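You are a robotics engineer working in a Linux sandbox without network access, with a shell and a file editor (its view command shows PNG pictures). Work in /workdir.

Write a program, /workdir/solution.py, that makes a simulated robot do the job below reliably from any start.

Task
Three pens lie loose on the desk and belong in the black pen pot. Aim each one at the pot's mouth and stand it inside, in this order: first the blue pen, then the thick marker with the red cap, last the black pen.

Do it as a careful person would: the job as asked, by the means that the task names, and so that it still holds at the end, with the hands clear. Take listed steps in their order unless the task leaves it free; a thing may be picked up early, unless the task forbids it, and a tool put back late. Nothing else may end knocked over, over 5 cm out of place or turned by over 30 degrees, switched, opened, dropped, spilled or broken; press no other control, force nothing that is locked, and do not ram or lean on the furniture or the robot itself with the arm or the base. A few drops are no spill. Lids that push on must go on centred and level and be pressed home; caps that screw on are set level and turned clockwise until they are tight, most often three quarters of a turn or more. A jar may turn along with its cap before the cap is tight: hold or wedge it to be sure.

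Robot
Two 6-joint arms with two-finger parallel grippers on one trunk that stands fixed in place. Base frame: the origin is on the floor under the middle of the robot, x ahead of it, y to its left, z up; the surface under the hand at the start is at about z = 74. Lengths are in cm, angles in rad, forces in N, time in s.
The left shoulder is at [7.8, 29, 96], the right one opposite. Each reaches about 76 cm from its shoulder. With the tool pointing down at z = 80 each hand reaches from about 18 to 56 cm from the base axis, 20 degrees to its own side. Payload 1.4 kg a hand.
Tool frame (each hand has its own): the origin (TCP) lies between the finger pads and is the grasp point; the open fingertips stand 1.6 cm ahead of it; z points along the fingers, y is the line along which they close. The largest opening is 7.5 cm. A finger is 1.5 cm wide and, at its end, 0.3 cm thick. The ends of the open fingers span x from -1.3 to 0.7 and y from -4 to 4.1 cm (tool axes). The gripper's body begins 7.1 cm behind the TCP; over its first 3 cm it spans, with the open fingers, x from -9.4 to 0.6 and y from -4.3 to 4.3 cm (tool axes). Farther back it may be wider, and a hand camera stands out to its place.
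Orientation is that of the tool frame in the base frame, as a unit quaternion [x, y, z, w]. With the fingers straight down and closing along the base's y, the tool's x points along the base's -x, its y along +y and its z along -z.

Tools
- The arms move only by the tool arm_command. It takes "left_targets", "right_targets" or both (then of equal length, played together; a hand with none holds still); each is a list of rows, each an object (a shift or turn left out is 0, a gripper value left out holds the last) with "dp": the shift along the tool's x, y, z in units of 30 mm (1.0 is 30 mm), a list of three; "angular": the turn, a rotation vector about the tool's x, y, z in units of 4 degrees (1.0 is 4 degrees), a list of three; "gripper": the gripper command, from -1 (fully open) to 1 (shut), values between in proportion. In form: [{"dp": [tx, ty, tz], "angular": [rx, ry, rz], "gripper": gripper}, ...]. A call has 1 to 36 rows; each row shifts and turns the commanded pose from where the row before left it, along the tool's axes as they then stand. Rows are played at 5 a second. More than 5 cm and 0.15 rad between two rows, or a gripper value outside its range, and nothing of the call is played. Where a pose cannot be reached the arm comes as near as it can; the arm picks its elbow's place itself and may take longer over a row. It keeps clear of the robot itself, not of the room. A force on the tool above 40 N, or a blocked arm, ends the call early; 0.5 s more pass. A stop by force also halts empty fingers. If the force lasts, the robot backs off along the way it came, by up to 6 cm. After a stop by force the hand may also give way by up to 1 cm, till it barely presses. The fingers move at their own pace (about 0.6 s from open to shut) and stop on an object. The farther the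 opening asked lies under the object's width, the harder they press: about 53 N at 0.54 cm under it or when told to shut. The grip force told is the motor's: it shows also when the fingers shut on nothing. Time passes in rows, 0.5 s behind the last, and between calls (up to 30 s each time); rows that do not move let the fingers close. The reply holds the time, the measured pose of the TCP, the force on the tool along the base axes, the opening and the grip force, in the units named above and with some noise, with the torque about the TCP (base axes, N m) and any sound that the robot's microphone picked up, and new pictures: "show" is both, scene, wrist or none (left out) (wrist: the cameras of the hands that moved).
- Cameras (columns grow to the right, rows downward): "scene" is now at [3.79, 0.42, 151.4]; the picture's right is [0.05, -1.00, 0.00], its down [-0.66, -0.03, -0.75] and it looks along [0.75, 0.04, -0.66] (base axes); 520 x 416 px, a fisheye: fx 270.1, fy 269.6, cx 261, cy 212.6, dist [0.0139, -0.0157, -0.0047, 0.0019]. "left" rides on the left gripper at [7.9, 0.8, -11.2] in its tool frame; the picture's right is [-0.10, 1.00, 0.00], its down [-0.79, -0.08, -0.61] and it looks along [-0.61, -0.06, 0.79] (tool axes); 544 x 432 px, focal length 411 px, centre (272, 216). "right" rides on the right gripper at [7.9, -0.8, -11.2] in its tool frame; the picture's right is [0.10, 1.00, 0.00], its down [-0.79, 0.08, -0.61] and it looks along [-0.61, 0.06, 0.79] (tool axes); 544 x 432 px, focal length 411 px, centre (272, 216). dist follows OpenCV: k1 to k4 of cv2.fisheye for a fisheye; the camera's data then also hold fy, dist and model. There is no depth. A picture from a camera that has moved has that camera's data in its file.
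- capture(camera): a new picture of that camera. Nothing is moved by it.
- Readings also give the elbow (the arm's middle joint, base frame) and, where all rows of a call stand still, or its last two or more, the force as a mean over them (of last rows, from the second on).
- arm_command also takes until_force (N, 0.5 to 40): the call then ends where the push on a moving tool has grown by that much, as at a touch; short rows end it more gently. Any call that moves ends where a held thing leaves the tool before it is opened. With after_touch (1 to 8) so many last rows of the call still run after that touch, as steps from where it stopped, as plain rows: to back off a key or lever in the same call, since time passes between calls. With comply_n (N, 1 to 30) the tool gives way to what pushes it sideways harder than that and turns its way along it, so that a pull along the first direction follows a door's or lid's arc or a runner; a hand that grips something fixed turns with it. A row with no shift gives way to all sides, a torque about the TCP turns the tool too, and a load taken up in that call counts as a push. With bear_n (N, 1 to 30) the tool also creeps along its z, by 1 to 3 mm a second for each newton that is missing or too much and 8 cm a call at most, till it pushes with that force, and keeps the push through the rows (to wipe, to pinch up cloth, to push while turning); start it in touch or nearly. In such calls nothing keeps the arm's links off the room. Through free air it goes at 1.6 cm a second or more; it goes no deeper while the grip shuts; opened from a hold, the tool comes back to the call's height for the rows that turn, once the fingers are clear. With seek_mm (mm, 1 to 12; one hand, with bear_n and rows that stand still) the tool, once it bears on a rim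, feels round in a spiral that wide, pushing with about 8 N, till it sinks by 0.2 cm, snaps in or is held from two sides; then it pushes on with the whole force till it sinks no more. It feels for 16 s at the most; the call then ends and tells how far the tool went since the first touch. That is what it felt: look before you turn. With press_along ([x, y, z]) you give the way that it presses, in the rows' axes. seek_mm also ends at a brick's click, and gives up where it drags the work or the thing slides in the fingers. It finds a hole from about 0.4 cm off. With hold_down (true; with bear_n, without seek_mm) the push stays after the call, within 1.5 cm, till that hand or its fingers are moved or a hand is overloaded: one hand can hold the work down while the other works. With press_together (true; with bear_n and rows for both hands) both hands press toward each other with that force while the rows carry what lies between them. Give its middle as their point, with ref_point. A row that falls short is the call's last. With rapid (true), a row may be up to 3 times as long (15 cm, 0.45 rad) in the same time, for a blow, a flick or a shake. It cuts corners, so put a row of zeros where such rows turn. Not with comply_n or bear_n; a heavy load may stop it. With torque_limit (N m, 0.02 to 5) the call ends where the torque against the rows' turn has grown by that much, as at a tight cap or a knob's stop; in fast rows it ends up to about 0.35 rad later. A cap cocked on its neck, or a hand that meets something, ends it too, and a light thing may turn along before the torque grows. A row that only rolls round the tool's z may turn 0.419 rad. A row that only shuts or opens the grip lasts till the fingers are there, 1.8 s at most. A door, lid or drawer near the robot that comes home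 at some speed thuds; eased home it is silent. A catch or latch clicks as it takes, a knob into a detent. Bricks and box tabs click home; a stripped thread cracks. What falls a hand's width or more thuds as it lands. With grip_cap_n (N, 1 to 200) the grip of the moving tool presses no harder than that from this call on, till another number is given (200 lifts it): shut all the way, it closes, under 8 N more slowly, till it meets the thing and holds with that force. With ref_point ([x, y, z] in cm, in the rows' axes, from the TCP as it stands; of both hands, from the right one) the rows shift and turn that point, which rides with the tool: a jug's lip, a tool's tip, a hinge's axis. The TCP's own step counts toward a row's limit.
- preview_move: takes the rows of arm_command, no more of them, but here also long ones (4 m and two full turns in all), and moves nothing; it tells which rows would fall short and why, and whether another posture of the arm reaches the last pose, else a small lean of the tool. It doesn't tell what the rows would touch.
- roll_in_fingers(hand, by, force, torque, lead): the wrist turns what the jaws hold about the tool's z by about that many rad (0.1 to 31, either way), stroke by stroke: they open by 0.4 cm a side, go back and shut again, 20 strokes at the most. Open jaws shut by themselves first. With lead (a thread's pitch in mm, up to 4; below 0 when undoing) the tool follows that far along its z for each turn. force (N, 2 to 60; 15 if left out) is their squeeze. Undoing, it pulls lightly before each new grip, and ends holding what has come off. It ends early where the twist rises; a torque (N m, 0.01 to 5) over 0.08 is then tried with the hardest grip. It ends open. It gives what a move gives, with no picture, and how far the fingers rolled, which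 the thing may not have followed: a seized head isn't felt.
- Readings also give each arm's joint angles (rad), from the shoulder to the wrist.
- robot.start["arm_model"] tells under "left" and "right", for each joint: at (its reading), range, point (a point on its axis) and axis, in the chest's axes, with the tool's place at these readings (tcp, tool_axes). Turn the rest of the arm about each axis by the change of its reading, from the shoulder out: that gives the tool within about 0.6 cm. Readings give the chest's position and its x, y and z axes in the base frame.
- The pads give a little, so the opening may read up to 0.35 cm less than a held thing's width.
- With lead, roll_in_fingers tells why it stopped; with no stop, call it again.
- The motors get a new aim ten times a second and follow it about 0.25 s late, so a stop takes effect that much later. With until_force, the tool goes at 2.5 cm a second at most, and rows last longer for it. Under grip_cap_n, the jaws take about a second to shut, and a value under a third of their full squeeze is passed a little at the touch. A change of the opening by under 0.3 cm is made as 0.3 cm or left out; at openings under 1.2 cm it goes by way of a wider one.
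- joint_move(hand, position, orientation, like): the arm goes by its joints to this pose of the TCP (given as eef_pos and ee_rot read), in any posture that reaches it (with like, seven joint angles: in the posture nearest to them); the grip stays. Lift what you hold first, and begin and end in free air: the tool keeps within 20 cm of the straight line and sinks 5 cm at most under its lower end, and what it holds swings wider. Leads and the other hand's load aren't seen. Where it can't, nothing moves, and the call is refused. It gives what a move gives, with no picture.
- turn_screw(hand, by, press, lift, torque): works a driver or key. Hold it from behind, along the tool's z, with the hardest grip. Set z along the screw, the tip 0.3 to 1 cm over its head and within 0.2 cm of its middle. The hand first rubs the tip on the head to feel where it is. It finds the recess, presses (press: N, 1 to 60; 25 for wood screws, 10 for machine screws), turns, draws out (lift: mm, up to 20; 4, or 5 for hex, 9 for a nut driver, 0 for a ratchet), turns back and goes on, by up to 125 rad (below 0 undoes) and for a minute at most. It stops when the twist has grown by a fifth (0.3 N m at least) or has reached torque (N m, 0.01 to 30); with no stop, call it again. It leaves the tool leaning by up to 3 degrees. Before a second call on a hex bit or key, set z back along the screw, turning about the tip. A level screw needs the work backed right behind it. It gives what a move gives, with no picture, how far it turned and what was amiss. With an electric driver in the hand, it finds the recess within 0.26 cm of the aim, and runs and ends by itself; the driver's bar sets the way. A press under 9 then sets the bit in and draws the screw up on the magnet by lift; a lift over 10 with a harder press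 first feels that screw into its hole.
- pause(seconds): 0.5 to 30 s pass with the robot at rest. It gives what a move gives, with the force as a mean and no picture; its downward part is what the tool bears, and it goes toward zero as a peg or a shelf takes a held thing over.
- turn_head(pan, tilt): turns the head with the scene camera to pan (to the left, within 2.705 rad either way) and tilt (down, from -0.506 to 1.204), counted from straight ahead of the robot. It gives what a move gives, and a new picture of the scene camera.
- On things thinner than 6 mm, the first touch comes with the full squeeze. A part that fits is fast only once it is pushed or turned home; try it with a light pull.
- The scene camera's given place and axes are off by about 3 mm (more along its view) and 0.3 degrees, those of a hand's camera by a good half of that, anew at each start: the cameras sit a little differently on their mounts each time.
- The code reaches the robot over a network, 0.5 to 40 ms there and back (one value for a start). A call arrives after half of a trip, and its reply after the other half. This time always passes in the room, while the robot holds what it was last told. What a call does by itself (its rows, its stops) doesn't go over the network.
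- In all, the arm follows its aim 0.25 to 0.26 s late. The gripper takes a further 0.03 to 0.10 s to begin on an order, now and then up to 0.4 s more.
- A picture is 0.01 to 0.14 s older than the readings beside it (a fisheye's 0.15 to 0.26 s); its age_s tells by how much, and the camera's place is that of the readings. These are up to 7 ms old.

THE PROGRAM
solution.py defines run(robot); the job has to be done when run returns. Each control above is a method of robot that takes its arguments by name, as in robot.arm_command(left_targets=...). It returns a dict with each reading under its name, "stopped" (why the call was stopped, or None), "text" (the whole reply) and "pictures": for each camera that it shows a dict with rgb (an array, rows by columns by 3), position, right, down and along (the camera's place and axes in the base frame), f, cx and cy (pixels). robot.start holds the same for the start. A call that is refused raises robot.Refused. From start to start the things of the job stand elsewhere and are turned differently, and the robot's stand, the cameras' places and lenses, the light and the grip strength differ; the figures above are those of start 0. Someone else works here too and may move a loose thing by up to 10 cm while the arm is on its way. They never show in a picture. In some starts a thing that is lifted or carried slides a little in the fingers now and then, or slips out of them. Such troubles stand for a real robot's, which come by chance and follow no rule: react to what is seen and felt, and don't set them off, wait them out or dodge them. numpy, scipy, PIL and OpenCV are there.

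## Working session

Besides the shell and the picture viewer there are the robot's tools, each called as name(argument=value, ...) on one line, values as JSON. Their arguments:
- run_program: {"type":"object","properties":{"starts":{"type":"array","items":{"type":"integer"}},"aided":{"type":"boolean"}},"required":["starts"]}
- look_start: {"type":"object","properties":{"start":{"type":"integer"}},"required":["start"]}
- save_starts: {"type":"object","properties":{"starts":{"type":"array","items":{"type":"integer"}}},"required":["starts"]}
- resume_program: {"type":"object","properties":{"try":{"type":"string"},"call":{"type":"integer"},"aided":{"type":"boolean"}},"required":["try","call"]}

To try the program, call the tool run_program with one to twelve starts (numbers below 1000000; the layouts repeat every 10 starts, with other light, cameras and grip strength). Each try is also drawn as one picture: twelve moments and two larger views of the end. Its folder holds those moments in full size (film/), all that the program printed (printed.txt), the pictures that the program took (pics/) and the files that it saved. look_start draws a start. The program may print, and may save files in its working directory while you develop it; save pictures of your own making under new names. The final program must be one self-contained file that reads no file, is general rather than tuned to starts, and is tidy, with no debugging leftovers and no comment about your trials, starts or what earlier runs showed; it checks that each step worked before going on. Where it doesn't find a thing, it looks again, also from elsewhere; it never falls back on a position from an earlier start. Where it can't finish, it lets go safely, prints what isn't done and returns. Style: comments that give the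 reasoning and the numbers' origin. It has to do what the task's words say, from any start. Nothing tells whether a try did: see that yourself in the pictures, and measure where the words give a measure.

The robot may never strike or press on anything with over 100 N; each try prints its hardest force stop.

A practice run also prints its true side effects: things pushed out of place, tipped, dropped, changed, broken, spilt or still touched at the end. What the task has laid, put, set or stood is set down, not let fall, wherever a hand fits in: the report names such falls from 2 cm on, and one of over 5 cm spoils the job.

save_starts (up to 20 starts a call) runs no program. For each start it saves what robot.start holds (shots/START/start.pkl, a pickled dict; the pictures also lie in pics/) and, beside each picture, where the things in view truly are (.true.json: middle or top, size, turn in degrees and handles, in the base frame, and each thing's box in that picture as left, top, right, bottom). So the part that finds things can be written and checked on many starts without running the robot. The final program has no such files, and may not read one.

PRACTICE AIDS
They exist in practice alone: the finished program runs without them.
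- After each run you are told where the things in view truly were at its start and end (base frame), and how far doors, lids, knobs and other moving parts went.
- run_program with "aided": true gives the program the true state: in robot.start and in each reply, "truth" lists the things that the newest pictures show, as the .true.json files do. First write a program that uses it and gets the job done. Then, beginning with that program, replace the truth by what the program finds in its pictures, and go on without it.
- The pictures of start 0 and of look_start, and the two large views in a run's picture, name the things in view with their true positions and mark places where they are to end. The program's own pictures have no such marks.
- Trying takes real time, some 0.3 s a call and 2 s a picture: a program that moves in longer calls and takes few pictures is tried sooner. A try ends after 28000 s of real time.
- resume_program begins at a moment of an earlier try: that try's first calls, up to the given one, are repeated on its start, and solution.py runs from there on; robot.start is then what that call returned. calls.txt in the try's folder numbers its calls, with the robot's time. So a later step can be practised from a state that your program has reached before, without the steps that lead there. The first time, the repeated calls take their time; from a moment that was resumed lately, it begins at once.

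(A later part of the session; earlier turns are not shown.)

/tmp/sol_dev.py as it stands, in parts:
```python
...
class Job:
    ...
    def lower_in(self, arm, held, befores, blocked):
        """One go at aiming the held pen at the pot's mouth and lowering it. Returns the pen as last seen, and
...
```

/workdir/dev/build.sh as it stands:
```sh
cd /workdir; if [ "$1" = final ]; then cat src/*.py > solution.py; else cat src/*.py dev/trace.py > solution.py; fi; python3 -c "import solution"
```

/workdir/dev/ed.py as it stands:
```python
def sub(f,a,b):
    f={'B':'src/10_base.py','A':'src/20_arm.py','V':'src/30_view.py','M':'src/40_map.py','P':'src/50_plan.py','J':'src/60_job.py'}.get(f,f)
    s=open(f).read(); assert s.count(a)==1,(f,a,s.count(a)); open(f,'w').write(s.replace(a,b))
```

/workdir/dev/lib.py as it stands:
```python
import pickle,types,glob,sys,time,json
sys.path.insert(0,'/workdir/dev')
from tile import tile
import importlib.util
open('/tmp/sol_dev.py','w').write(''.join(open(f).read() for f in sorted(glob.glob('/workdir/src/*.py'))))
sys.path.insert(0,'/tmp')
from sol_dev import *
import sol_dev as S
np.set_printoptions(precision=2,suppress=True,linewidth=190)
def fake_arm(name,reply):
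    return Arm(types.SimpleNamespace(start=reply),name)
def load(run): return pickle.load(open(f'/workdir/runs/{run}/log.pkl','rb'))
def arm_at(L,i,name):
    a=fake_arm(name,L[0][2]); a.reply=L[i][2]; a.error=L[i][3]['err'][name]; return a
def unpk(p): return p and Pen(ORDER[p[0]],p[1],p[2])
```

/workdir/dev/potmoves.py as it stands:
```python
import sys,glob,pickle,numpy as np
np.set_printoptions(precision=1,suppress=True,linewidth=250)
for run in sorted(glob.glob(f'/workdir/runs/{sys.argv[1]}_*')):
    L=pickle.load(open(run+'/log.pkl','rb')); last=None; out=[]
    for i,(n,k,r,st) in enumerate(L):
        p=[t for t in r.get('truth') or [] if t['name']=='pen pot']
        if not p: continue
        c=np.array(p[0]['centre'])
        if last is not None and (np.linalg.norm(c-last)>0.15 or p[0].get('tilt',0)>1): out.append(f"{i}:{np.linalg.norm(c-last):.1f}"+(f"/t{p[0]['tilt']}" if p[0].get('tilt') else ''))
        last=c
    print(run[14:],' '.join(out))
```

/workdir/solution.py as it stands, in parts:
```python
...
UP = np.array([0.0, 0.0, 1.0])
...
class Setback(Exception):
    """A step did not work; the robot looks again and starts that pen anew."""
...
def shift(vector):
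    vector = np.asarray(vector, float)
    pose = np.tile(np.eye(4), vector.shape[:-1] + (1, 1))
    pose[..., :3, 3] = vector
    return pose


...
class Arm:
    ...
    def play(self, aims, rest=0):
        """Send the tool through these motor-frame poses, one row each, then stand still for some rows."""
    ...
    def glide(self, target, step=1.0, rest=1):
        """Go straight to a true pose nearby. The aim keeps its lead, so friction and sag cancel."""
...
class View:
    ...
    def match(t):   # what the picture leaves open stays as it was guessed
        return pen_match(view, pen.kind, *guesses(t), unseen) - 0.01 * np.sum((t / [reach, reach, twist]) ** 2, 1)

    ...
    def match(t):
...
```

```bash
cd /workdir; grep -A1 "\] refine" runs/00[6789]_*/trace.txt runs/011*/trace.txt | grep plan_grip | grep -v start58 | sed 's/\/trace.txt-/ /' | awk '{c=$NF; sub(/c/,"",c); sub(/>/,"",c); if(c+0>1.5) print}' ; grep -h "plan_route" runs/011*/trace.txt | awk '{print $NF}' | sort -g | head -30 | tr '\n' ' '; grep -h TEXT runs/011*/trace.txt | sed 's/^\[[0-9]* t[0-9]*\] //; s/[0-9.]\+/N/g' | sort | uniq -c; python3 dev/potmoves.py 011; python3 dev/e23.py 011; grep -c "lower_in.*False" runs/011*/trace.txt runs/009*/trace.txt
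```

```text
runs/007_start1 [112 t177] plan_grip  -> <grip right flip3 al-4.8 t-40 l-20 c1.98> 
runs/007_start1 [115 t182] plan_grip  -> <grip right flip3 al-2.4 t-35 l-20 c2.28> 
runs/007_start12 [297 t459] plan_grip  -> <grip left flip3 al2.2 t-40 l10 c17.91> 
runs/007_start16 [83 t144] plan_grip  -> <grip left flip3 al4.4 t-35 l10 c15.62> 
runs/007_start16 [86 t148] plan_grip  -> <grip left flip3 al4.4 t-40 l10 c24.71> 
runs/008_start31 [116 t184] plan_grip  -> <grip right flip3 al-2.4 t-35 l-20 c2.57> 
runs/008_start31 [119 t190] plan_grip  -> <grip right flip3 al-2.4 t-40 l-20 c2.79> 
runs/009_start44 [101 t176] plan_grip  -> <grip right flip3 al0.0 t-35 l-20 c1.56> 
runs/011_start56 [121 t211] plan_grip  -> <grip right flip0 al-4.8 t5 l-5 c2.01> 
-4.6 -2.6 -0.8 0.1 0.4 0.4 0.9 1.3 1.4 1.5 1.7 2.0 2.2 2.5 3.0 3.4 3.5 3.6 3.8 3.9 4.0 4.0 4.1 4.2 4.3 4.3 4.3 4.4 4.4 4.4       1 TEXT ['heard: thud', 'stopped in row N (right hand): the held thing left the tool; the commanded pose is now the measured one']
      1 TEXT ['heard: thud', 'stops so far: N, the hardest at N N']
     12 TEXT ['heard: thud']
      1 TEXT ['stopped in row N (left hand): the held thing left the tool; the commanded pose is now the measured one']
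      2 TEXT ['stopped in row N (right hand): the held thing left the tool; the commanded pose is now the measured one']
      1 TEXT ['stops so far: N, the hardest at N N', 'stopped in row N (right hand): the force on the tool passed its limit at N N (the readings are from after the stop); the commanded pose is now the measured one']
    167 TEXT ['stops so far: N, the hardest at N N']
011_start41 
011_start42 
011_start49 
011_start50 72:0.2
011_start53 
011_start54 
011_start55 
011_start56 108:0.2 135:0.2
011_start57 93:0.2
011_start58 140:0.4 167:0.5 172:0.4 176:0.2 270:0.5
start41 165 marke False 0.59 [ 0.68 -0.49  0.62] [0.35 0.19 0.19]
start41 240 black False 0.61 [ 0.65 -0.6   0.15] [ 0.06 -0.06 -0.18]
start49 96 marke True 0.34 [0.16 0.36 0.84] [ 1.49 -0.25  0.23]
start53 140 marke False 0.42 [-0.09 -0.15  0.81] [0.44 0.69 0.42]
scores [0.34 0.46 0.65]
107 err [0.26 0.59 0.88] z [-1.11 -0.5   0.32  0.87  3.68] jump [0.22 0.37 0.8 ] dt 0.20893433606513193
runs/011_start41/trace.txt:1
runs/011_start42/trace.txt:0
runs/011_start49/trace.txt:0
runs/011_start50/trace.txt:0
runs/011_start53/trace.txt:0
runs/011_start54/trace.txt:0
runs/011_start55/trace.txt:0
runs/011_start56/trace.txt:0
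runs/011_start57/trace.txt:0
runs/011_start58/trace.txt:0
runs/009_start40/trace.txt:0
runs/009_start41/trace.txt:0
runs/009_start42/trace.txt:0
runs/009_start43/trace.txt:0
runs/009_start44/trace.txt:1
runs/009_start45/trace.txt:0
runs/009_start46/trace.txt:0
runs/009_start47/trace.txt:0
runs/009_start48/trace.txt:0
runs/009_start49/trace.txt:0
```

```bash
cd /workdir; grep -B2 -A3 "gap -\|gap 0\." runs/011*/trace.txt | cut -c10-170; grep -B12 "lower_in.*False" runs/011_start41/trace.txt runs/009_start44/trace.txt | grep -v sight_pot| cut -c25-330
```

```text
start42/trace.txt-[189 t300] sight_pot  -> [ -1.72 -13.28  48.85] 0.56 
start42/trace.txt-[189 t300] sight left@[ 43.04  18.45 104.96] w7.5 ->   [ 0.34 -0.08  0.59 -2.78  1.49  1.28 -0.47  0.1   0.28]
start42/trace.txt:[189 t300] plan_route right@[ 26.16 -31.9  100.02] w7.5 -> 2 stations gap -4.6
start42/trace.txt-[189 t300] plan_route left@[ 43.04  18.45 104.96] w7.5 -> 2 stations gap 28.5
start42/trace.txt-[192] refine <marke [44.76 -7.27 74.9 ] [ 0.51 -0.86  0.  ] s0.67> moved [-0.25  0.29  0.  ] 0.7 deg
start42/trace.txt-[192 t309] plan_grip  -> <grip right flip0 al-4.8 t15 l0 c0.03> 

start50/trace.txt-[202 t341] sight_pot  -> [ -1.42 -12.82  49.11] 0.47 
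start50/trace.txt-[202 t341] sight left@[ 40.97  22.7  104.8 ] w7.43 ->   [-0.06 -0.69 -0.37 -1.43  0.31  3.78 -0.74  0.41 -0.3 ]
start50/trace.txt:[202 t341] plan_route right@[ 26.16 -31.82  99.8 ] w7.5 -> 2 stations gap 0.4
start50/trace.txt-[202 t341] plan_route left@[ 40.97  22.7  104.8 ] w7.43 -> 2 stations gap 31.4
start50/trace.txt-[205] refine <black [38.11  0.62 74.5 ] [ 0.74 -0.67  0.  ] s0.73> moved [-0.85  0.28  0.  ] 0.7 deg
start50/trace.txt-[205 t351] plan_grip  -> <grip right flip0 al-4.4 t10 l5 c0.36> 

start53/trace.txt-[107 t207] sight_pot  -> [  1.48 -12.82  48.87] 0.60 
start53/trace.txt-[107 t207] sight right@[ 41.67 -22.33 104.81] w7.5 ->   [ 0.24 -0.16  0.35 -3.72  0.63 -1.77 -0.78 -0.27  0.25]
start53/trace.txt:[107 t207] plan_route left@[ 25.94  31.83 100.16] w7.5 -> 3 stations gap 0.4
start53/trace.txt-[107 t207] plan_route right@[ 41.67 -22.33 104.81] w7.5 -> 2 stations gap 32.5
start53/trace.txt-[110] refine <marke [38.87 11.06 74.9 ] [-0.17 -0.99  0.  ] s0.77> moved [-0.45  0.26  0.  ] -1.1 deg
start53/trace.txt-[110 t215] plan_grip  -> <grip left flip3 al-4.8 t15 l0 c0.03> 

start53/trace.txt-[195 t329] sight_pot  -> [  1.55 -12.96  48.85] 0.56 
start53/trace.txt-[195 t329] sight right@[ 41.83 -22.37 104.93] w7.5 ->   [ 0.18  0.03 -0.03 -3.51  0.47 -1.95 -0.82 -0.31  0.18]
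start53/trace.txt:[195 t329] plan_route left@[ 26.33  31.74 100.15] w7.5 -> 3 stations gap 0.9
start53/trace.txt-[195 t329] plan_route right@[ 41.83 -22.37 104.93] w7.5 -> 2 stations gap 32.2
start53/trace.txt-[198] refine <black [46.79  5.65 74.5 ] [-0.76 -0.64  0.  ] s0.74> moved [-0.95 -0.64  0.  ] -3.4 deg
start53/trace.txt-[198 t339] plan_grip  -> <grip left flip3 al-4.4 t15 l0 c0.03> 

start55/trace.txt-[137 t227] sight_pot  -> [  1.86 -13.09  48.72] 0.57 
start55/trace.txt-[137 t227] sight right@[ 40.6  -13.91 105.08] w7.48 ->   [ 0.08 -0.6   0.43 -3.63 -0.43  3.15 -1.2  -0.91  0.18]
start55/trace.txt:[137 t227] plan_route left@[ 26.14  31.64 100.06] w7.51 -> 2 stations gap -0.8
start55/trace.txt-[137 t227] plan_route right@[ 40.6  -13.91 105.08] w7.48 -> 2 stations gap 24.4
start55/trace.txt-[140] refine <marke [33.14  7.3  74.9 ] [0.52 0.86 0.  ] s0.70> moved [-0.22 -0.67  0.  ] -0.4 deg
start55/trace.txt-[140 t236] plan_grip  -> <grip left flip0 al-4.8 t15 l0 c0.03> 

start56/trace.txt-[40 t92] sight_pot  -> [ -1.89 -12.97  48.09] 0.60 
start56/trace.txt-[40 t92] sight left@[ 42.91  17.86 105.09] w7.49 ->   [ 0.44 -0.71 -0.54 -1.47  0.27  1.14 -1.1   0.34 -0.38]
start56/trace.txt:[40 t92] plan_route right@[ 26.1  -31.9  100.03] w7.44 -> 2 stations gap 0.1
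start56/trace.txt-[40 t92] plan_route left@[ 42.91  17.86 105.09] w7.49 -> 2 stations gap 28.0
start56/trace.txt-[43] refine <blue  [43.66 -4.05 74.5 ] [ 0.8 -0.6  0. ] s0.82> moved [0.55 0.53 0.  ] 0.0 deg
start56/trace.txt-[43 t102] plan_grip  -> <grip right flip0 al-4.4 t15 l0 c0.03> 

start58/trace.txt-[256 t475] sight_pot  -> [ -2.34 -13.07  49.12] 0.50 
start58/trace.txt-[256 t475] sight left@[ 45.2   15.51 105.32] w7.5 ->   [-1.46  0.04  1.49  1.84 -1.64 -1.4   1.51  0.24  0.36]
start58/trace.txt:[256 t475] plan_route right@[ 26.21 -31.87  99.97] w7.47 -> 2 stations gap -2.6
start58/trace.txt-[256 t475] plan_route left@[ 45.2   15.51 105.32] w7.5 -> 2 stations gap 26.6
start58/trace.txt-[257 t479] TEXT ['stops so far: 1, the hardest at 40 N']
start58/trace.txt-[258 t484] TEXT ['stops so far: 1, the hardest at 40 N']
xt-[133 t212] feel_way right@[ 66.19 -18.61  76.03] w3.7 -> -0.16 
xt-[135 t216] pick  ->  right@[ 65.25 -18.96  78.57] w1.6 <marke [4.69 0.   1.85] [ 0.98 -0.    0.17] s0.61>
xt-[135 t216] plan_entry right@[ 65.25 -18.96  78.57] w1.6 -> <entry [61.67 -1.35 74.3 ] b42 l8 c0.64> 
xt-[135 t216] plan_route right@[ 65.25 -18.96  78.57] w1.6 -> 4 stations gap 4.8
xt-[137 t223] find_held  -> <marke [5.8  0.31 2.03] [ 0.98 -0.    0.18] s0.60> was <marke [4.69 0.   1.85] [ 0.98 -0.    0.17] s0.61>| est [63.93  0.5  95.97] tilt 81 true-est [0.27 0.4  0.33] yaw -138.0 tilt 87 z [89.4, 103.1] pot [63.49 -1.97]
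xt-[137 t223] plan_entry right@[ 64.11   0.27 102.12] w1.6 -> <entry [61.89 -1.97 74.3 ] b41 l8 c0.58> 
xt-[141 t227] find_held  -> <marke [5.96 0.63 2.2 ] [ 0.98 -0.    0.17] s0.62> was <marke [5.8  0.31 2.03] [ 0.98 -0.    0.18] s0.60>| est [64.25  0.58 98.36] tilt 82 true-est [0.25 0.42 0.54] yaw -139.0 tilt 87 z [92.0, 105.8] pot [63.35 -1.77]
xt-[145 t232] find_held  -> <marke [5.65 0.75 1.81] [ 0.98 -0.    0.18] s0.63> was <marke [5.96 0.63 2.2 ] [ 0.98 -0.    0.17] s0.62>| est [63.45 -0.49 92.22] tilt 82 true-est [0.55 0.39 0.08] yaw -140.0 tilt 87 z [85.4, 99.2] pot [63.36 -1.76]
xt-[148 t235] feel_way right@[64.19 -0.94 98.16] w1.6 -> -4.26 
xt:[148 t235] lower_in right@[64.19 -0.94 98.16] w1.6 -> <marke [5.65 0.75 1.81] [ 0.98 -0.    0.18] s0.63> False 

xt-[131] refine <marke [40.22 19.06 74.9 ] [0.76 0.65 0.  ] s0.75> moved [-0.21 -0.33  0.  ] -0.4 deg
xt-[138 t227] feel_way left@[44.03 22.3  75.81] w3.81 -> -0.08 
xt-[140 t230] pick  ->  left@[43.2  22.48 78.86] w1.96 <marke [4.63 0.   2.1 ] [-0.97  0.   -0.26] s0.75>
xt-[140 t230] plan_entry left@[43.2  22.48 78.86] w1.96 -> <entry [57.02  1.05 74.3 ] b-52 l8 c1.05> 
xt-[142 t237] find_held  -> <marke [4.57 0.25 3.01] [-0.94  0.   -0.35] s0.45> was <marke [4.63 0.   2.1 ] [-0.97  0.   -0.26] s0.75>| est [59.95 -1.7  98.59] tilt 88 true-est [ 0.65  0.7  -0.09] yaw -63.0 tilt 82 z [91.6, 105.3] pot [58.53 -0.22]
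xt-[142 t237] plan_entry left@[ 59.13  -1.07 103.97] w1.96 -> <entry [56.93  0.98 74.3 ] b-52 l8 c0.94> 
xt-[145 t240] find_held  -> <marke [5.06 0.31 2.77] [-0.97  0.   -0.25] s0.48> was <marke [4.57 0.25 3.01] [-0.94  0.   -0.35] s0.45>| est [58.79 -1.37 97.77] tilt 76 true-est [0.91 0.27 0.33] yaw -60.0 tilt 77 z [91.2, 104.9] pot [58.51 -0.24]
xt-[148 t244] find_held  -> <marke [5.5  0.56 3.3 ] [-0.96  0.   -0.27] s0.51> was <marke [5.06 0.31 2.77] [-0.97  0.   -0.25] s0.48>| est [58.87 -0.98 91.36] tilt 83 true-est [0.33 0.18 0.74] yaw -65.0 tilt 83 z [85.3, 99.0] pot [58.51 -0.26]
xt-[158 t252] feel_way left@[57.17 -0.27 95.  ] w1.94 -> -0.66 
xt:[158 t252] lower_in left@[57.17 -0.27 95.  ] w1.94 -> <marke [5.5  0.56 3.3 ] [-0.96  0.   -0.27] s0.51> False 
```

```bash
cd /workdir; python3 - <<'E'
import sys; sys.path.insert(0,'dev')
from ed import sub
sub('B','import itertools\n','''"""Stand three pens in the black pen pot: the blue pen, the marker with the red cap, then the black pen.

The robot works in rounds, and each one begins with a new look from the head, so a pen that was
moved or has slipped is simply found again. In a round it
  1. grips the next pen near one end, guided by that hand's camera and by a touch on the desk
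     (a pen that lies badly for this is first laid down where it lies well);
  2. turns it upright over the pot, while the head and the other hand check its aim;
  3. lowers it until it feels the pot's floor, lets go, and looks where the pens now lean.
The arms' readings are some degrees off, so both are first calibrated on the pot, as the head sees it.

Lengths are in cm and angles in rad, in the base frame, unless said otherwise.
"""
import itertools
''')
sub('B','''# A paint is told by a cue: the contrast to its surroundings from which it counts, and how much more makes it plain.
# Black and blue plastic take 35 to 55 % off the desk's light; blue adds 0.1 to 0.3 of its cue where black adds
# 0.05 at most, white adds 0.02 to 0.08 of the same, and red 0.25 to 0.6 of its own.
''','''# A paint is told by a cue: the contrast to its surroundings from which it counts, and how much more makes it plain.
# The first number lies just over the cameras' grain. The second is that paint's contrast to the beige desk in a
# blurred picture: dark plastic takes a third off the light, and even white is a little bluer than beige.
''')
sub('B','''    found: float    # the match that it takes; clutter or another pen stays 0.07 or more below
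''','''    found: float    # the share of its marks that must show; the commoner its colour on a desk, the more
''')
sub('J','''# How well a thing has to match. The pot in full view gets 0.4 to 0.65, the less the more pens
# are in it; other black things and wrong places get about 0.3.
POT_FOUND = 0.36    # anywhere on the desk
POT_SIGHTED = 0.32  # by a hand, near where the head saw it
POT_STILL = 0.25    # where it stood before; this lets a hand hide half of it
HELD_FOUND = 0.2    # what a pen gets that is wholly hidden; one in sight gets 0.3 or more
POTTED_FOUND = 0.2  # the mesh and the other pens hide up to two thirds of a pen in the pot
''','''# The share of a thing's marks that must show. The mesh blurs about half of the pot's three
# edges, and another black thing fits one of them at best.
POT_FOUND = 0.36    # anywhere on the desk
POT_SIGHTED = 0.32  # by a hand, near where the head sees it
POT_STILL = 0.25    # where it stood a moment ago; this lets a hand hide half of it
HELD_FOUND = 0.2    # what find_held gives a pen that is wholly hidden; less means that it isn't there
POTTED_FOUND = 0.2  # the mesh and the other pens hide most of a pen in the pot
''')
sub('J','''                # From this near a pen matches by 0.7 or so. Far off, seen flatly, clutter may match as well.
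''','''                # So near, half of the marks must show. Farther off the view is too flat to tell a pen from clutter.
''')
sub('J','''        width = 2 * arm.held.kind.radius + play
        arm.held = None
''','''        arm.play([shift(0.8 * UP) @ arm.aim])   # take back the push, or the hand would jerk down as it opens
        width, arm.held = 2 * arm.held.kind.radius + play, None
''')
sub('J','''        # The first 2 cm upward only take back the push, and the fingers must not drag over the other pens' tops.
        arm.glide(shift(6.5 * UP''','''        # Leave steeply, so that the fingers don't drag over the other pens' tops.
        arm.glide(shift(6 * UP''')
sub('P','''FINGER_GAP = 1.0 ''','''TOO_TIGHT = 15.0    # the cost of running some 1.5 cm into something
FINGER_GAP = 1.0 ''')
sub('J','if entry.cost > 15:','if entry.cost > TOO_TIGHT:')
sub('J','''        if not np.isfinite(any_grip.cost):
            raise Setback(f"the {kind.name} is out of reach")''','''        if any_grip.cost > TOO_TIGHT:
            raise Setback(f"the {kind.name} lies where no hand gets at it")''')
E
sh dev/build.sh final; awk 'length>120{print FILENAME": "FNR": "length}' src/*.py; python3 -m pyflakes solution.py 2>&1 | head; sh dev/build.sh
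```

```text
src/50_plan.py: 11: 122
python3.13: No module named pyflakes
```

run_program(starts=[100,101,102,103,104,105,106,107,108,109,111,114])

```text
start 100: the program ran to its end; ended at 398 s after 280 calls; force stops 0; side effects: none; picture: runs/012_start100/film.png
truly, at the start (base frame, cm): pen middle [50.5, -5.5, 74.5], turned -90.0 degrees; pen pot middle [54.0, 5.0, 78.9], turned -90.0 degrees; marker pen middle [60.6, -7.2, 74.9], turned 99.0 degrees; pen middle [51.1, 16.4, 74.5], turned -15.0 degrees
truly, at the end (base frame, cm): pen middle [55.5, 7.0, 81.1], turned 66.0 degrees; pen pot middle [54.3, 5.2, 78.9], turned -89.0 degrees; marker pen middle [52.4, 5.2, 81.1], turned 127.0 degrees; pen middle [54.1, 5.8, 80.4], turned 85.0 degrees; keyboard middle [56.5, -40.0, 75.3], turned -88.0 degrees
(90) Looking again: the marker with the red cap is no longer where it was seen.
(280) All three pens stand in the pot.

start 101: the program ran to its end; ended at 212 s after 142 calls; force stops 0; side effects: none; picture: runs/012_start101/film.png
truly, at the start (base frame, cm): pen middle [54.8, -12.4, 74.5], turned -108.0 degrees; pen pot middle [63.1, -1.5, 78.9], turned 92.0 degrees; marker pen middle [66.1, -10.2, 74.9], turned -13.0 degrees; pen middle [58.0, 14.8, 74.5], turned 177.0 degrees
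truly, at the end (base frame, cm): pen middle [65.2, -2.5, 81.1], turned 169.0 degrees; pen pot middle [63.2, -1.5, 78.9], turned 93.0 degrees; marker pen middle [71.5, -8.8, 74.8], turned -49.0 degrees; pen middle [58.0, 14.8, 74.5], turned 177.0 degrees
(123) Looking again: the right arm stopped (stopped in row 8 (right hand): the held thing left the tool; the commanded pose is now the measured one).
(126) Looking again: the marker with the red cap lies where no hand gets at it.
(127) Looking again: the marker with the red cap lies where no hand gets at it.
(128) Looking again: the marker with the red cap lies where no hand gets at it.
(129) Looking again: the marker with the red cap lies where no hand gets at it.
(130) Looking again: the marker with the red cap lies where no hand gets at it.
(131) Looking again: the marker with the red cap lies where no hand gets at it.
(132) Looking again: the marker with the red cap lies where no hand gets at it.
(133) Looking again: the marker with the red cap lies where no hand gets at it.
(134) Looking again: the marker with the red cap lies where no hand gets at it.
(135) Looking again: the marker with the red cap lies where no hand gets at it.
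(136) Looking again: the marker with the red cap lies where no hand gets at it.
(137) Looking again: the marker with the red cap lies where no hand gets at it.
(138) Looking again: the marker with the red cap lies where no hand gets at it.
(139) Looking again: the marker with the red cap lies where no hand gets at it.
(140) Looking again: the marker with the red cap lies where no hand gets at it.
(141) Looking again: the marker with the red cap lies where no hand gets at it.
(142) Looking again: the marker with the red cap lies where no hand gets at it.
(142) Not done: marker with the red cap, black pen

start 102: the program ran to its end; ended at 318 s after 227 calls; force stops 0; side effects: none; picture: runs/012_start102/film.png
truly, at the start (base frame, cm): pen middle [47.5, -9.6, 74.5], turned 157.0 degrees; pen pot middle [54.0, 0.0, 78.9], turned -90.0 degrees; marker pen middle [58.5, -13.5, 74.9], turned -90.0 degrees; pen middle [50.5, 13.5, 74.5], turned -90.0 degrees; keyboard middle [56.5, -45.0, 75.3], turned -88.0 degrees
truly, at the end (base frame, cm): pen middle [54.8, 2.4, 81.1], turned -103.0 degrees; pen pot middle [54.6, 0.3, 78.9], turned -89.0 degrees; marker pen middle [55.3, 0.5, 80.6], turned 63.0 degrees; pen middle [54.3, -1.2, 80.4], turned 148.0 degrees; keyboard middle [56.5, -45.0, 75.3], turned -88.0 degrees
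(227) All three pens stand in the pot.

start 103: the program ran to its end; ended at 329 s after 228 calls; force stops 0; side effects: none; picture: runs/012_start103/film.png
truly, at the start (base frame, cm): pen middle [50.5, -15.5, 74.5], turned -90.0 degrees; pen pot middle [54.0, -5.0, 78.9], turned -90.0 degrees; marker pen middle [59.6, -14.7, 74.9], turned -148.0 degrees; pen middle [48.1, 9.3, 74.5], turned 69.0 degrees
truly, at the end (base frame, cm): pen middle [56.0, -3.5, 81.0], turned 28.0 degrees; pen pot middle [54.3, -4.9, 78.9], turned -84.0 degrees; marker pen middle [53.9, -4.5, 80.5], turned 126.0 degrees; pen middle [51.9, -4.7, 80.9], turned 120.0 degrees; keyboard middle [56.5, -50.0, 75.3], turned -88.0 degrees
(228) All three pens stand in the pot.

start 104: the program ran to its end; ended at 375 s after 263 calls; force stops 0; side effects: none; picture: runs/012_start104/film.png
truly, at the start (base frame, cm): pen middle [55.5, -10.5, 74.5], turned -90.0 degrees; pen pot middle [59.0, 0.0, 78.9], turned -90.0 degrees; marker pen middle [65.2, -11.6, 74.9], turned -16.0 degrees; pen middle [56.3, 12.6, 74.5], turned -19.0 degrees
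truly, at the end (base frame, cm): pen middle [60.3, 0.4, 80.2], turned 34.0 degrees; pen pot middle [59.5, 0.3, 78.9], turned -90.0 degrees; marker pen middle [60.4, -1.4, 81.1], turned 62.0 degrees; pen middle [59.5, 1.8, 80.3], turned -158.0 degrees
(263) All three pens stand in the pot.

start 105: the program ran to its end; ended at 361 s after 255 calls; force stops 0; side effects: none; picture: runs/012_start105/film.png
truly, at the start (base frame, cm): pen middle [42.4, -1.2, 74.5], turned 89.0 degrees; pen pot middle [49.8, 5.3, 78.9], turned 169.0 degrees; marker pen middle [52.7, -3.5, 74.9], turned 11.0 degrees; pen middle [49.1, 20.0, 74.5], turned -177.0 degrees; mug middle [65.0, 12.0, 78.7], turned 110.0 degrees
truly, at the end (base frame, cm): pen middle [50.6, 7.7, 81.0], turned -87.0 degrees; pen pot middle [50.5, 5.6, 78.9], turned 171.0 degrees; marker pen middle [48.1, 6.0, 81.2], turned 156.0 degrees; pen middle [51.4, 6.0, 80.3], turned -98.0 degrees; keyboard middle [51.5, -40.0, 75.3], turned -88.0 degrees
(255) All three pens stand in the pot.

start 106: the program ran to its end; ended at 437 s after 303 calls; force stops 0; side effects: none; picture: runs/012_start106/film.png
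truly, at the start (base frame, cm): pen middle [48.2, -10.3, 74.5], turned -39.0 degrees; pen pot middle [54.0, 0.0, 78.9], turned -90.0 degrees; marker pen middle [59.6, -13.7, 74.9], turned 88.0 degrees; pen middle [48.2, 12.9, 74.5], turned -175.0 degrees; keyboard middle [56.5, -45.0, 75.3], turned -88.0 degrees
truly, at the end (base frame, cm): pen middle [54.3, 1.1, 80.3], turned -93.0 degrees; pen pot middle [54.4, 0.3, 78.9], turned -90.0 degrees; marker pen middle [52.9, 1.5, 80.9], turned -88.0 degrees; pen middle [54.7, -0.7, 80.3], turned 44.0 degrees; keyboard middle [56.5, -45.0, 75.3], turned -88.0 degrees
(214) Looking again: the right arm stopped (stopped in row 12 (right hand): the held thing left the tool; the commanded pose is now the measured one).
(238) Looking again: the right arm stopped (stopped in row 6 (right hand): the held thing left the tool; the commanded pose is now the measured one).
(303) All three pens stand in the pot.

start 107: the program ran to its end; ended at 388 s after 252 calls; force stops 0; side effects: none; picture: runs/012_start107/film.png
truly, at the start (base frame, cm): pen middle [45.5, -10.5, 74.5], turned -90.0 degrees; pen pot middle [49.0, 0.0, 78.9], turned -90.0 degrees; marker pen middle [55.1, -10.9, 74.9], turned 14.0 degrees; pen middle [43.5, 14.5, 74.5], turned -80.0 degrees; keyboard middle [51.5, -45.0, 75.3], turned -88.0 degrees
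truly, at the end (base frame, cm): pen middle [49.7, 2.2, 81.1], turned 79.0 degrees; pen pot middle [49.6, 0.0, 78.9], turned -89.0 degrees; marker pen middle [49.0, 0.3, 80.5], turned -35.0 degrees; pen middle [47.5, -0.5, 81.0], turned -41.0 degrees; keyboard middle [51.5, -45.0, 75.3], turned -88.0 degrees
(29) Looking again: the blue pen is no longer where it was seen.
(192) Looking again: the left arm stopped (stopped in row 7 (left hand): the held thing left the tool; the commanded pose is now the measured one).
(252) All three pens stand in the pot.

start 108: the program ran to its end; ended at 391 s after 259 calls; force stops 0; side effects: none; picture: runs/012_start108/film.png
truly, at the start (base frame, cm): pen middle [50.5, -15.5, 74.5], turned -90.0 degrees; pen pot middle [54.0, -5.0, 78.9], turned -90.0 degrees; marker pen middle [58.3, -17.5, 74.9], turned -104.0 degrees; pen middle [47.6, 7.5, 74.5], turned -56.0 degrees
truly, at the end (base frame, cm): pen middle [55.4, -2.9, 81.2], turned 55.0 degrees; pen pot middle [54.4, -4.9, 78.9], turned -90.0 degrees; marker pen middle [53.9, -4.3, 80.6], turned 76.0 degrees; pen middle [56.4, -3.7, 81.3], turned -89.0 degrees; keyboard middle [56.5, -50.0, 75.3], turned -88.0 degrees
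(184) Looking again: the right arm stopped (stopped in row 1 (right hand): the held thing left the tool; the commanded pose is now the measured one).
(195) Looking again: the black pen is no longer where it was seen.
(259) All three pens stand in the pot.

start 109: the program ran to its end; ended at 374 s after 250 calls; force stops 0; side effects: none; picture: runs/012_start109/film.png
truly, at the start (base frame, cm): pen middle [49.5, -10.6, 74.5], turned -38.0 degrees; pen pot middle [54.0, 0.0, 78.9], turned -90.0 degrees; marker pen middle [58.5, -13.5, 74.9], turned -90.0 degrees; pen middle [47.9, 12.7, 74.5], turned -92.0 degrees
truly, at the end (base frame, cm): pen middle [55.2, 0.7, 80.2], turned -111.0 degrees; pen pot middle [54.6, 0.3, 78.9], turned -90.0 degrees; marker pen middle [53.8, 1.3, 80.7], turned -122.0 degrees; pen middle [56.3, 0.6, 81.0], turned -61.0 degrees; keyboard middle [56.5, -45.0, 75.3], turned -88.0 degrees
(126) Looking again: the right arm stopped (stopped in row 4 (right hand): the held thing left the tool; the commanded pose is now the measured one).
(250) All three pens stand in the pot.

start 111: the program ran to its end; ended at 406 s after 282 calls; force stops 0; side effects: none; picture: runs/012_start111/film.png
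truly, at the start (base frame, cm): pen middle [54.8, -12.4, 74.5], turned -108.0 degrees; pen pot middle [63.1, -1.5, 78.9], turned 92.0 degrees; marker pen middle [66.1, -10.2, 74.9], turned -13.0 degrees; pen middle [58.0, 14.8, 74.5], turned 177.0 degrees
truly, at the end (base frame, cm): pen middle [64.3, -1.1, 80.5], turned 37.0 degrees; pen pot middle [63.3, -1.4, 78.9], turned 93.0 degrees; marker pen middle [64.0, -2.9, 81.2], turned 86.0 degrees; pen middle [62.4, -1.7, 80.3], turned -119.0 degrees
(282) All three pens stand in the pot.

start 114: the program ran to its end; ended at 362 s after 258 calls; force stops 0; side effects: none; picture: runs/012_start114/film.png
truly, at the start (base frame, cm): pen middle [55.5, -10.5, 74.5], turned -90.0 degrees; pen pot middle [59.0, 0.0, 78.9], turned -90.0 degrees; marker pen middle [65.2, -11.6, 74.9], turned -16.0 degrees; pen middle [56.3, 12.6, 74.5], turned -19.0 degrees
truly, at the end (base frame, cm): pen middle [60.4, 0.5, 80.3], turned 76.0 degrees; pen pot middle [59.3, 0.2, 78.9], turned -90.0 degrees; marker pen middle [58.5, -0.5, 81.1], turned 53.0 degrees; pen middle [59.3, 2.8, 81.4], turned 116.0 degrees
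(258) All three pens stand in the pot.
```

```bash
cd /workdir; wc -l src/*.py; cat src/10_base.py src/20_arm.py
```

```text
  149 src/10_base.py
  183 src/20_arm.py
  284 src/30_view.py
  120 src/40_map.py
  233 src/50_plan.py
  366 src/60_job.py
 1335 total
"""Stand three pens in the black pen pot: the blue pen, the marker with the red cap, then the black pen.

The robot works in rounds, and each one begins with a new look from the head, so a pen that was
moved or has slipped is simply found again. In a round it
  1. grips the next pen near one end, guided by that hand's camera and by a touch on the desk
     (a pen that lies badly for this is first laid down where it lies well);
  2. turns it upright over the pot, while the head and the other hand check its aim;
  3. lowers it until it feels the pot's floor, lets go, and looks where the pens now lean.
The arms' readings are some degrees off, so both are first calibrated on the pot, as the head sees it.

Lengths are in cm and angles in rad, in the base frame, unless said otherwise.
"""
import itertools
from contextlib import suppress
from copy import copy
from dataclasses import dataclass, replace

import cv2
import numpy as np
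from scipy.ndimage import map_coordinates
from scipy.optimize import least_squares
from scipy.spatial.transform import Rotation

# ---------------------------------------------------------------- the things

DESK_Z = 74.0                       # from the robot's description; a touch confirms it at each grip
POT_RADIUS, POT_HEIGHT = 4.0, 9.8   # outer size of the mesh pot
POT_WALL = 0.3                      # its rolled rim and its floor are about this thick
FOOT_BAND, RIM_BAND = 1.2, 0.6      # heights of the solid bands below and above its mesh
RIM_Z, FLOOR_Z = DESK_Z + POT_HEIGHT, DESK_Z + POT_WALL
POT_DEPTH = RIM_Z - FLOOR_Z
UP = np.array([0.0, 0.0, 1.0])
DEG = np.pi / 180
DARK, BLUISH, REDDISH, LIGHT = range(4)     # the colour cues of a View; the last is the first one reversed

# A paint is told by a cue: the contrast to its surroundings from which it counts, and how much more makes it plain.
# The first number lies just over the cameras' grain. The second is that paint's contrast to the beige desk in a
# blurred picture: dark plastic takes a third off the light, and even white is a little bluer than beige.
INK, NAVY, WHITE, RED = (DARK, 0.06, 0.3), (BLUISH, 0.05, 0.08), (BLUISH, 0.005, 0.05), (REDDISH, 0.04, 0.2)
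PALE = (LIGHT, 0.06, 0.3)   # white in front of black


@dataclass(frozen=True)
class Kind:
    name: str
    length: float
    radius: float
    hold: float     # from an end to where a finger lies wholly on the barrel
    found: float    # the share of its marks that must show; the commoner its colour on a desk, the more
    marks: tuple    # (paint, from, to, samples, weight) along the axis; below 0 the paint must be absent


# A ballpoint is a dark barrel of 11.5 cm between two chrome ends. The blue one is
# blue but for 3.3 cm of rubber grip. The marker is white with a red cap of 4.7 cm
# and a red plug of 0.8 cm. The marks past the ends tell a pen from a cable or an edge.
BARREL = ((INK, -5.5, 5.5, 12, 1.0), (INK, -7.6, -6.2, 2, -0.8), (INK, 6.2, 7.6, 2, -0.8))
BLUE = Kind("blue pen", 14.2, 0.5, 2.7, 0.48, BARREL + ((NAVY, -5.4, 2.1, 8, 2.0), (NAVY, 3.0, 5.0, 2, -1.0)))
BLACK = Kind("black pen", 14.2, 0.5, 2.7, 0.6, BARREL + ((NAVY, -4.5, 4.5, 6, -2.0),))
MARKER = Kind("marker with the red cap", 13.5, 0.9, 2.0, 0.35,
              ((RED, 2.4, 6.4, 5, 1.0), (RED, -6.5, -6.2, 2, 1.0), (WHITE, -5.3, 1.3, 6, 0.5),
               (RED, -5.2, 1.4, 2, -0.7), (RED, -7.4, 7.4, 2, -0.7)))
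ORDER = (BLUE, MARKER, BLACK)


@dataclass
class Pen:
    kind: Kind
    centre: np.ndarray
    axis: np.ndarray    # toward the marker's cap or a ballpoint's tip
    score: float = 0.0

    def points(self, n=9):
        return self.centre + np.linspace(-0.5, 0.5, n)[:, None] * self.kind.length * self.axis

    def moved(self, pose):
        return replace(self, centre=apply(pose, self.centre), axis=pose[:3, :3] @ self.axis)


class Setback(Exception):
    """A step did not work; the robot looks again and starts that pen anew."""


# ------------------------------------------------------------------ geometry
# Poses are 4 x 4 matrices. All helpers also take whole stacks of them.

def turn(axis, angle):
    angle = np.asarray(angle, float)
    i, j = {"x": (1, 2), "y": (2, 0), "z": (0, 1)}[axis]
    pose = np.tile(np.eye(4), angle.shape + (1, 1))
    pose[..., i, i] = pose[..., j, j] = np.cos(angle)
    pose[..., j, i], pose[..., i, j] = np.sin(angle), -np.sin(angle)
    return pose


def shift(vector):
    vector = np.asarray(vector, float)
    pose = np.tile(np.eye(4), vector.shape[:-1] + (1, 1))
    pose[..., :3, 3] = vector
    return pose


def nudge(rotation_vector, vector):
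    pose = shift(vector)
    pose[:3, :3] = Rotation.from_rotvec(rotation_vector).as_matrix()
    return pose


def apply(pose, points):
    moved = np.atleast_2d(points) @ np.swapaxes(pose[..., :3, :3], -1, -2) + pose[..., None, :3, 3]
    return moved[..., 0, :] if np.ndim(points) == 1 else moved


def rotation_of(pose):
    return Rotation.from_matrix(pose[..., :3, :3]).as_rotvec()


def is_near(pose, other, distance, angle):
    off = inverse(pose) @ other
    return norm(off[:3, 3]) < distance and norm(rotation_of(off)) < angle


def norm(vectors):
    return np.linalg.norm(vectors, axis=-1)


def unit(vectors):
    return vectors / np.maximum(norm(vectors), 1e-9)[..., None]


def level(angle):
    """The level unit vector with this heading."""
    return np.stack([np.cos(angle), np.sin(angle), np.zeros_like(angle)], -1)


def heading(vector):
    return np.arctan2(vector[..., 1], vector[..., 0])


def grid(*values):
    """All combinations of the given values, as one flat array for each."""
    return [a.ravel() for a in np.meshgrid(*[np.asarray(v, float) for v in values], indexing="ij")]


def span(half, step):
    n = int(round(half / step))
    return np.arange(-n, n + 1) * step


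inverse = np.linalg.inv


# ------------------------------------------------------------------- the arm
# Link lengths and joint ranges are those of robot.start["arm_model"]. Its third
# joint is fixed and left out. The left arm mirrors the right one.

SHOULDER_OUT, UPPER_ARM, FOREARM, WRIST = 2.0, 26.4, 25.22, 7.4
FOREARM_BEND = 0.2402
WRIST_TO_TCP = np.array([4.4, 0.0, 16.63])
JOINT_LOW = np.array([-2.583, -1.536, 0.035, -1.536, 0.035, -2.059])
JOINT_HIGH = np.array([3.019, 2.059, 3.054, 1.536, 3.107, 2.059])
MAX_OPENING = 7.5
# Round the points of Arm.spine. The robot halts an arm well short of the other; these radii cover that margin.
ARM_RADII = np.array([8.0, 9.0, 11.0, 11.0, 7.5, 7.5])
PAD = np.array([0.0, 0.0, 1.0])     # where a pen taken from the desk crosses the fingers

# Sections through a finger, from its tip to the gripper's body: z, lowest x and thickness.
# Its other edge is straight, at x = 0.7. The ends are from the robot's description, the
# rest is measured in side views of the hand.
FINGER = np.array([[1.6, -0.7, 0.3], [0.0, -2.0, 0.8], [-2.2, -3.9, 1.6],
                   [-4.0, -6.0, 2.4], [-5.2, -9.3, 2.7], [-7.1, -9.4, 2.7]])


def hand_parts(opening):
    """The corners of the hand's convex pieces: the fingers' rails, the motor behind them and the fingers."""
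    rail = opening / 2 + FINGER[-1, 2]
    parts = [np.array(list(itertools.product(*box))) for box in
             (((-9.4, 0.6), (-rail, rail), (-6.5, -8.0)), ((-7.9, -0.9), (-3.5, 3.5), (-8.0, -18.0)))]
    for side, i in itertools.product((-1, 1), range(len(FINGER) - 1)):
        parts.append(np.array([(x, side * (opening / 2 + y), z) for z, back, thick in FINGER[i:i + 2]
                               for x in (back, 0.7) for y in (0, thick)]))
    return parts


class Arm:
    """One arm: its kinematics, what it was last told, and how far its readings are off."""

    def __init__(self, robot, name):
        self.robot, self.name = robot, name
        self.side = 1.0 if name == "right" else -1.0
        self.shoulder = np.array([6.0, -30.0 * self.side, 96.0])
        self.error = np.zeros(9)    # six joint zero offsets and a shift of the base
        self.reply = robot.start
        self.aim = self.read_pose(self.joints)
        self.mount = inverse(self.aim) @ camera_pose(robot.start["pictures"][name])
        self.other = None           # the other Arm
        self.held = None            # the gripped Pen, in the tool's frame
        self.failed_grips = []      # poses of grips that ended in a setback

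    @property
    def joints(self):
        return np.delete(self.reply[self.name + "_joint angles"], 2)

    @property
    def opening(self):
        return self.reply[self.name + "_opening"]

    @property
    def pose(self):
        return self.true_pose(self.joints)

    def links(self, q):
        """The poses of the elbow, the two wrist joints and the tool, as the motors tell them."""
        q = np.moveaxis(q, -1, 0)
        elbow = (shift(self.shoulder) @ turn("z", self.side * q[0]) @ shift([SHOULDER_OUT, 0, 0])
                 @ turn("y", q[1]) @ shift(UPPER_ARM * UP))
        wrist = elbow @ turn("y", q[2] - FOREARM_BEND) @ shift(FOREARM * UP)
        hand = wrist @ turn("y", q[3] + FOREARM_BEND) @ shift(WRIST * UP)
        tool = hand @ turn("x", self.side * (q[4] - np.pi / 2)) @ turn("z", self.side * q[5]) @ shift(WRIST_TO_TCP)
        return elbow, wrist, hand, tool

    def read_pose(self, q):
        return self.links(q)[-1]

    def spine(self, q):
        """Points along the arm: the elbow, the forearm's middle, the wrist joints, the gripper's body and the TCP."""
        elbow, wrist, hand, tool = self.links(q)
        body = tool @ shift([-WRIST_TO_TCP[0], 0, FINGER[-1, 0]])
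        return np.stack([elbow, (elbow + wrist) / 2, wrist, hand, body, tool], -3)[..., :3, 3]

    def from_other(self, q, beside):
        """For each posture, the gap to the other arm in the posture `beside`."""
        apart = norm(self.spine(q)[..., None, :] - self.other.spine(beside))
        return (apart - ARM_RADII - ARM_RADII[:, None]).min((-1, -2))

    def true_pose(self, q, error=None):
        error = self.error if error is None else error
        return shift(error[6:]) @ self.read_pose(q + error[:6])

    def solve(self, pose):
        """Joint readings for a true pose, and the room (rad) to the nearest limit; below 0 is out of reach."""
        wrist = apply(pose, -WRIST_TO_TCP) - self.shoulder - self.error[6:]
        swing = heading(wrist)
        m = turn("z", -swing) @ pose
        pitch = np.arctan2(m[..., 0, 2], m[..., 2, 2]) % (2 * np.pi)
        out = norm(wrist[..., :2]) - SHOULDER_OUT - WRIST * np.sin(pitch)
        high = wrist[..., 2] - WRIST * np.cos(pitch)
        elbow = np.arccos(np.clip((out ** 2 + high ** 2 - UPPER_ARM ** 2 - FOREARM ** 2)
                                  / (2 * UPPER_ARM * FOREARM), -1, 1))
        lift = np.arctan2(out, high) - np.arctan2(FOREARM * np.sin(elbow), UPPER_ARM + FOREARM * np.cos(elbow))
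        q = np.stack([self.side * swing, lift, elbow + FOREARM_BEND, pitch - lift - elbow - FOREARM_BEND,
                      np.pi / 2 - self.side * np.arcsin(np.clip(m[..., 1, 2], -1, 1)),
                      self.side * np.arctan2(m[..., 1, 0], m[..., 1, 1])], -1) - self.error[:6]
        # An elbow within 0.3 rad of straight counts as a limit: there the arm can't correct outward.
        return q, np.minimum(np.minimum(q - JOINT_LOW, JOINT_HIGH - q).min(-1), elbow - 0.3)

    def command(self, rows, aim=None, **options):
        """Play rows that end at the given aim, and check that the tool got there."""
        try:
            self.reply = self.robot.arm_command(**{self.name + "_targets": rows}, **options)
        except self.robot.Refused as refusal:
            raise Setback(f"the {self.name} arm refused a move ({refusal})") from None
        self.aim = self.aim if aim is None else aim
        reached = self.read_pose(self.joints)
        # Sag and a light touch hold the tool back by 1.5 cm at most; twice that means that the call was cut short.
        if self.reply["stopped"] or not is_near(reached, self.aim, 3.0, 10 * DEG):
            self.aim = reached
            raise Setback(f"the {self.name} arm stopped ({self.reply['stopped'] or 'short of its aim'})")

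    def play(self, aims, rest=0):
        """Send the tool through these motor-frame poses, one row each, then stand still for some rows."""
        aims = np.array([self.aim, *aims] + [aims[-1]] * rest)
        steps = inverse(aims[:-1]) @ aims[1:]
        rows = [{"dp": (step[:3, 3] / 3.0).tolist(), "angular": (rotation_of(step) / (4 * DEG)).tolist()}
                for step in steps]
        for first in range(0, len(rows), 36):           # 36 rows are the most for one call
            self.command(rows[first:first + 36], aims[min(first + 36, len(rows))])

    def follow(self, route, pace=1.0):
        """Move along a list of joint postures, starting and ending softly.

        At pace 1 a row is at most 3.5 cm and 0.12 rad, which leaves room to the limits of 5 cm and 0.15 rad.
        """
        q = between(route, 20)
        poses = self.read_pose(q)
        steps = inverse(poses[:-1]) @ poses[1:]
        rows = np.maximum(norm(steps[:, :3, 3]) / 3.5, norm(rotation_of(steps)) / 0.12) / pace
        done = np.r_[0, np.cumsum(rows + 1e-9)]
        speed = np.r_[0.33, 0.67, np.ones(max(int(np.ceil(done[-1])) - 2, 0)), 0.67, 0.33]
        share = np.cumsum(speed) / speed.sum()
        poses = self.read_pose(np.stack([np.interp(share * done[-1], done, joint) for joint in q.T], -1))
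        # The tool trails its aim. That lead is faded out on the way, so the first row doesn't jump.
        lead = inverse(self.read_pose(q[0])) @ self.aim
        self.play([pose @ nudge((1 - s) * rotation_of(lead), (1 - s) * lead[:3, 3])
                   for pose, s in zip(poses, share)], rest=1)

    def glide(self, target, step=1.0, rest=1):
        """Go straight to a true pose nearby. The aim keeps its lead, so friction and sag cancel."""
        q, room = self.solve(target)
        if room < -0.1:
            raise Setback(f"the {self.name} arm can't reach")
        way = inverse(self.read_pose(self.joints)) @ self.read_pose(q)
        n = int(max(norm(way[:3, 3]) / step, norm(rotation_of(way)) / 0.06)) + 1
        self.play([self.aim @ nudge(s * rotation_of(way), s * way[:3, 3]) for s in np.arange(1, n + 1) / n], rest)

    def settle(self, target, within=0.25):
        for _ in range(3):
            if is_near(self.pose, target, within, 1.5 * DEG):
                break
            self.glide(target)

    def set_opening(self, width, **options):
        self.command([{"gripper": float(np.clip(1 - 2 * width / MAX_OPENING, -1, 1))}], **options)

    def look(self, show="wrist"):
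        self.command([{}], show=show)
        return self.view()

    def view(self):
        """The last picture of this hand's camera, placed with the arm's calibration, less the hand itself."""
        return self.blank(View(self.reply["pictures"][self.name], self.pose @ self.mount), margin=4)

    def blank(self, view, margin=1):
        return view.without([apply(self.pose, part) for part in hand_parts(self.opening)], margin)

    def parked(self, ahead=26.0):
        """High in front of its shoulder, the hand is out of the head's view and the other hand's way."""
        return self.solve(shift([ahead, -32.0 * self.side, 100.0]) @ turn("y", np.pi - 0.15))[0]


def between(route, n):
    """Postures along a route, n to each leg."""
    return np.concatenate([np.linspace(a, b, n, endpoint=False) for a, b in zip(route, route[1:])] + [route[-1:]])
```

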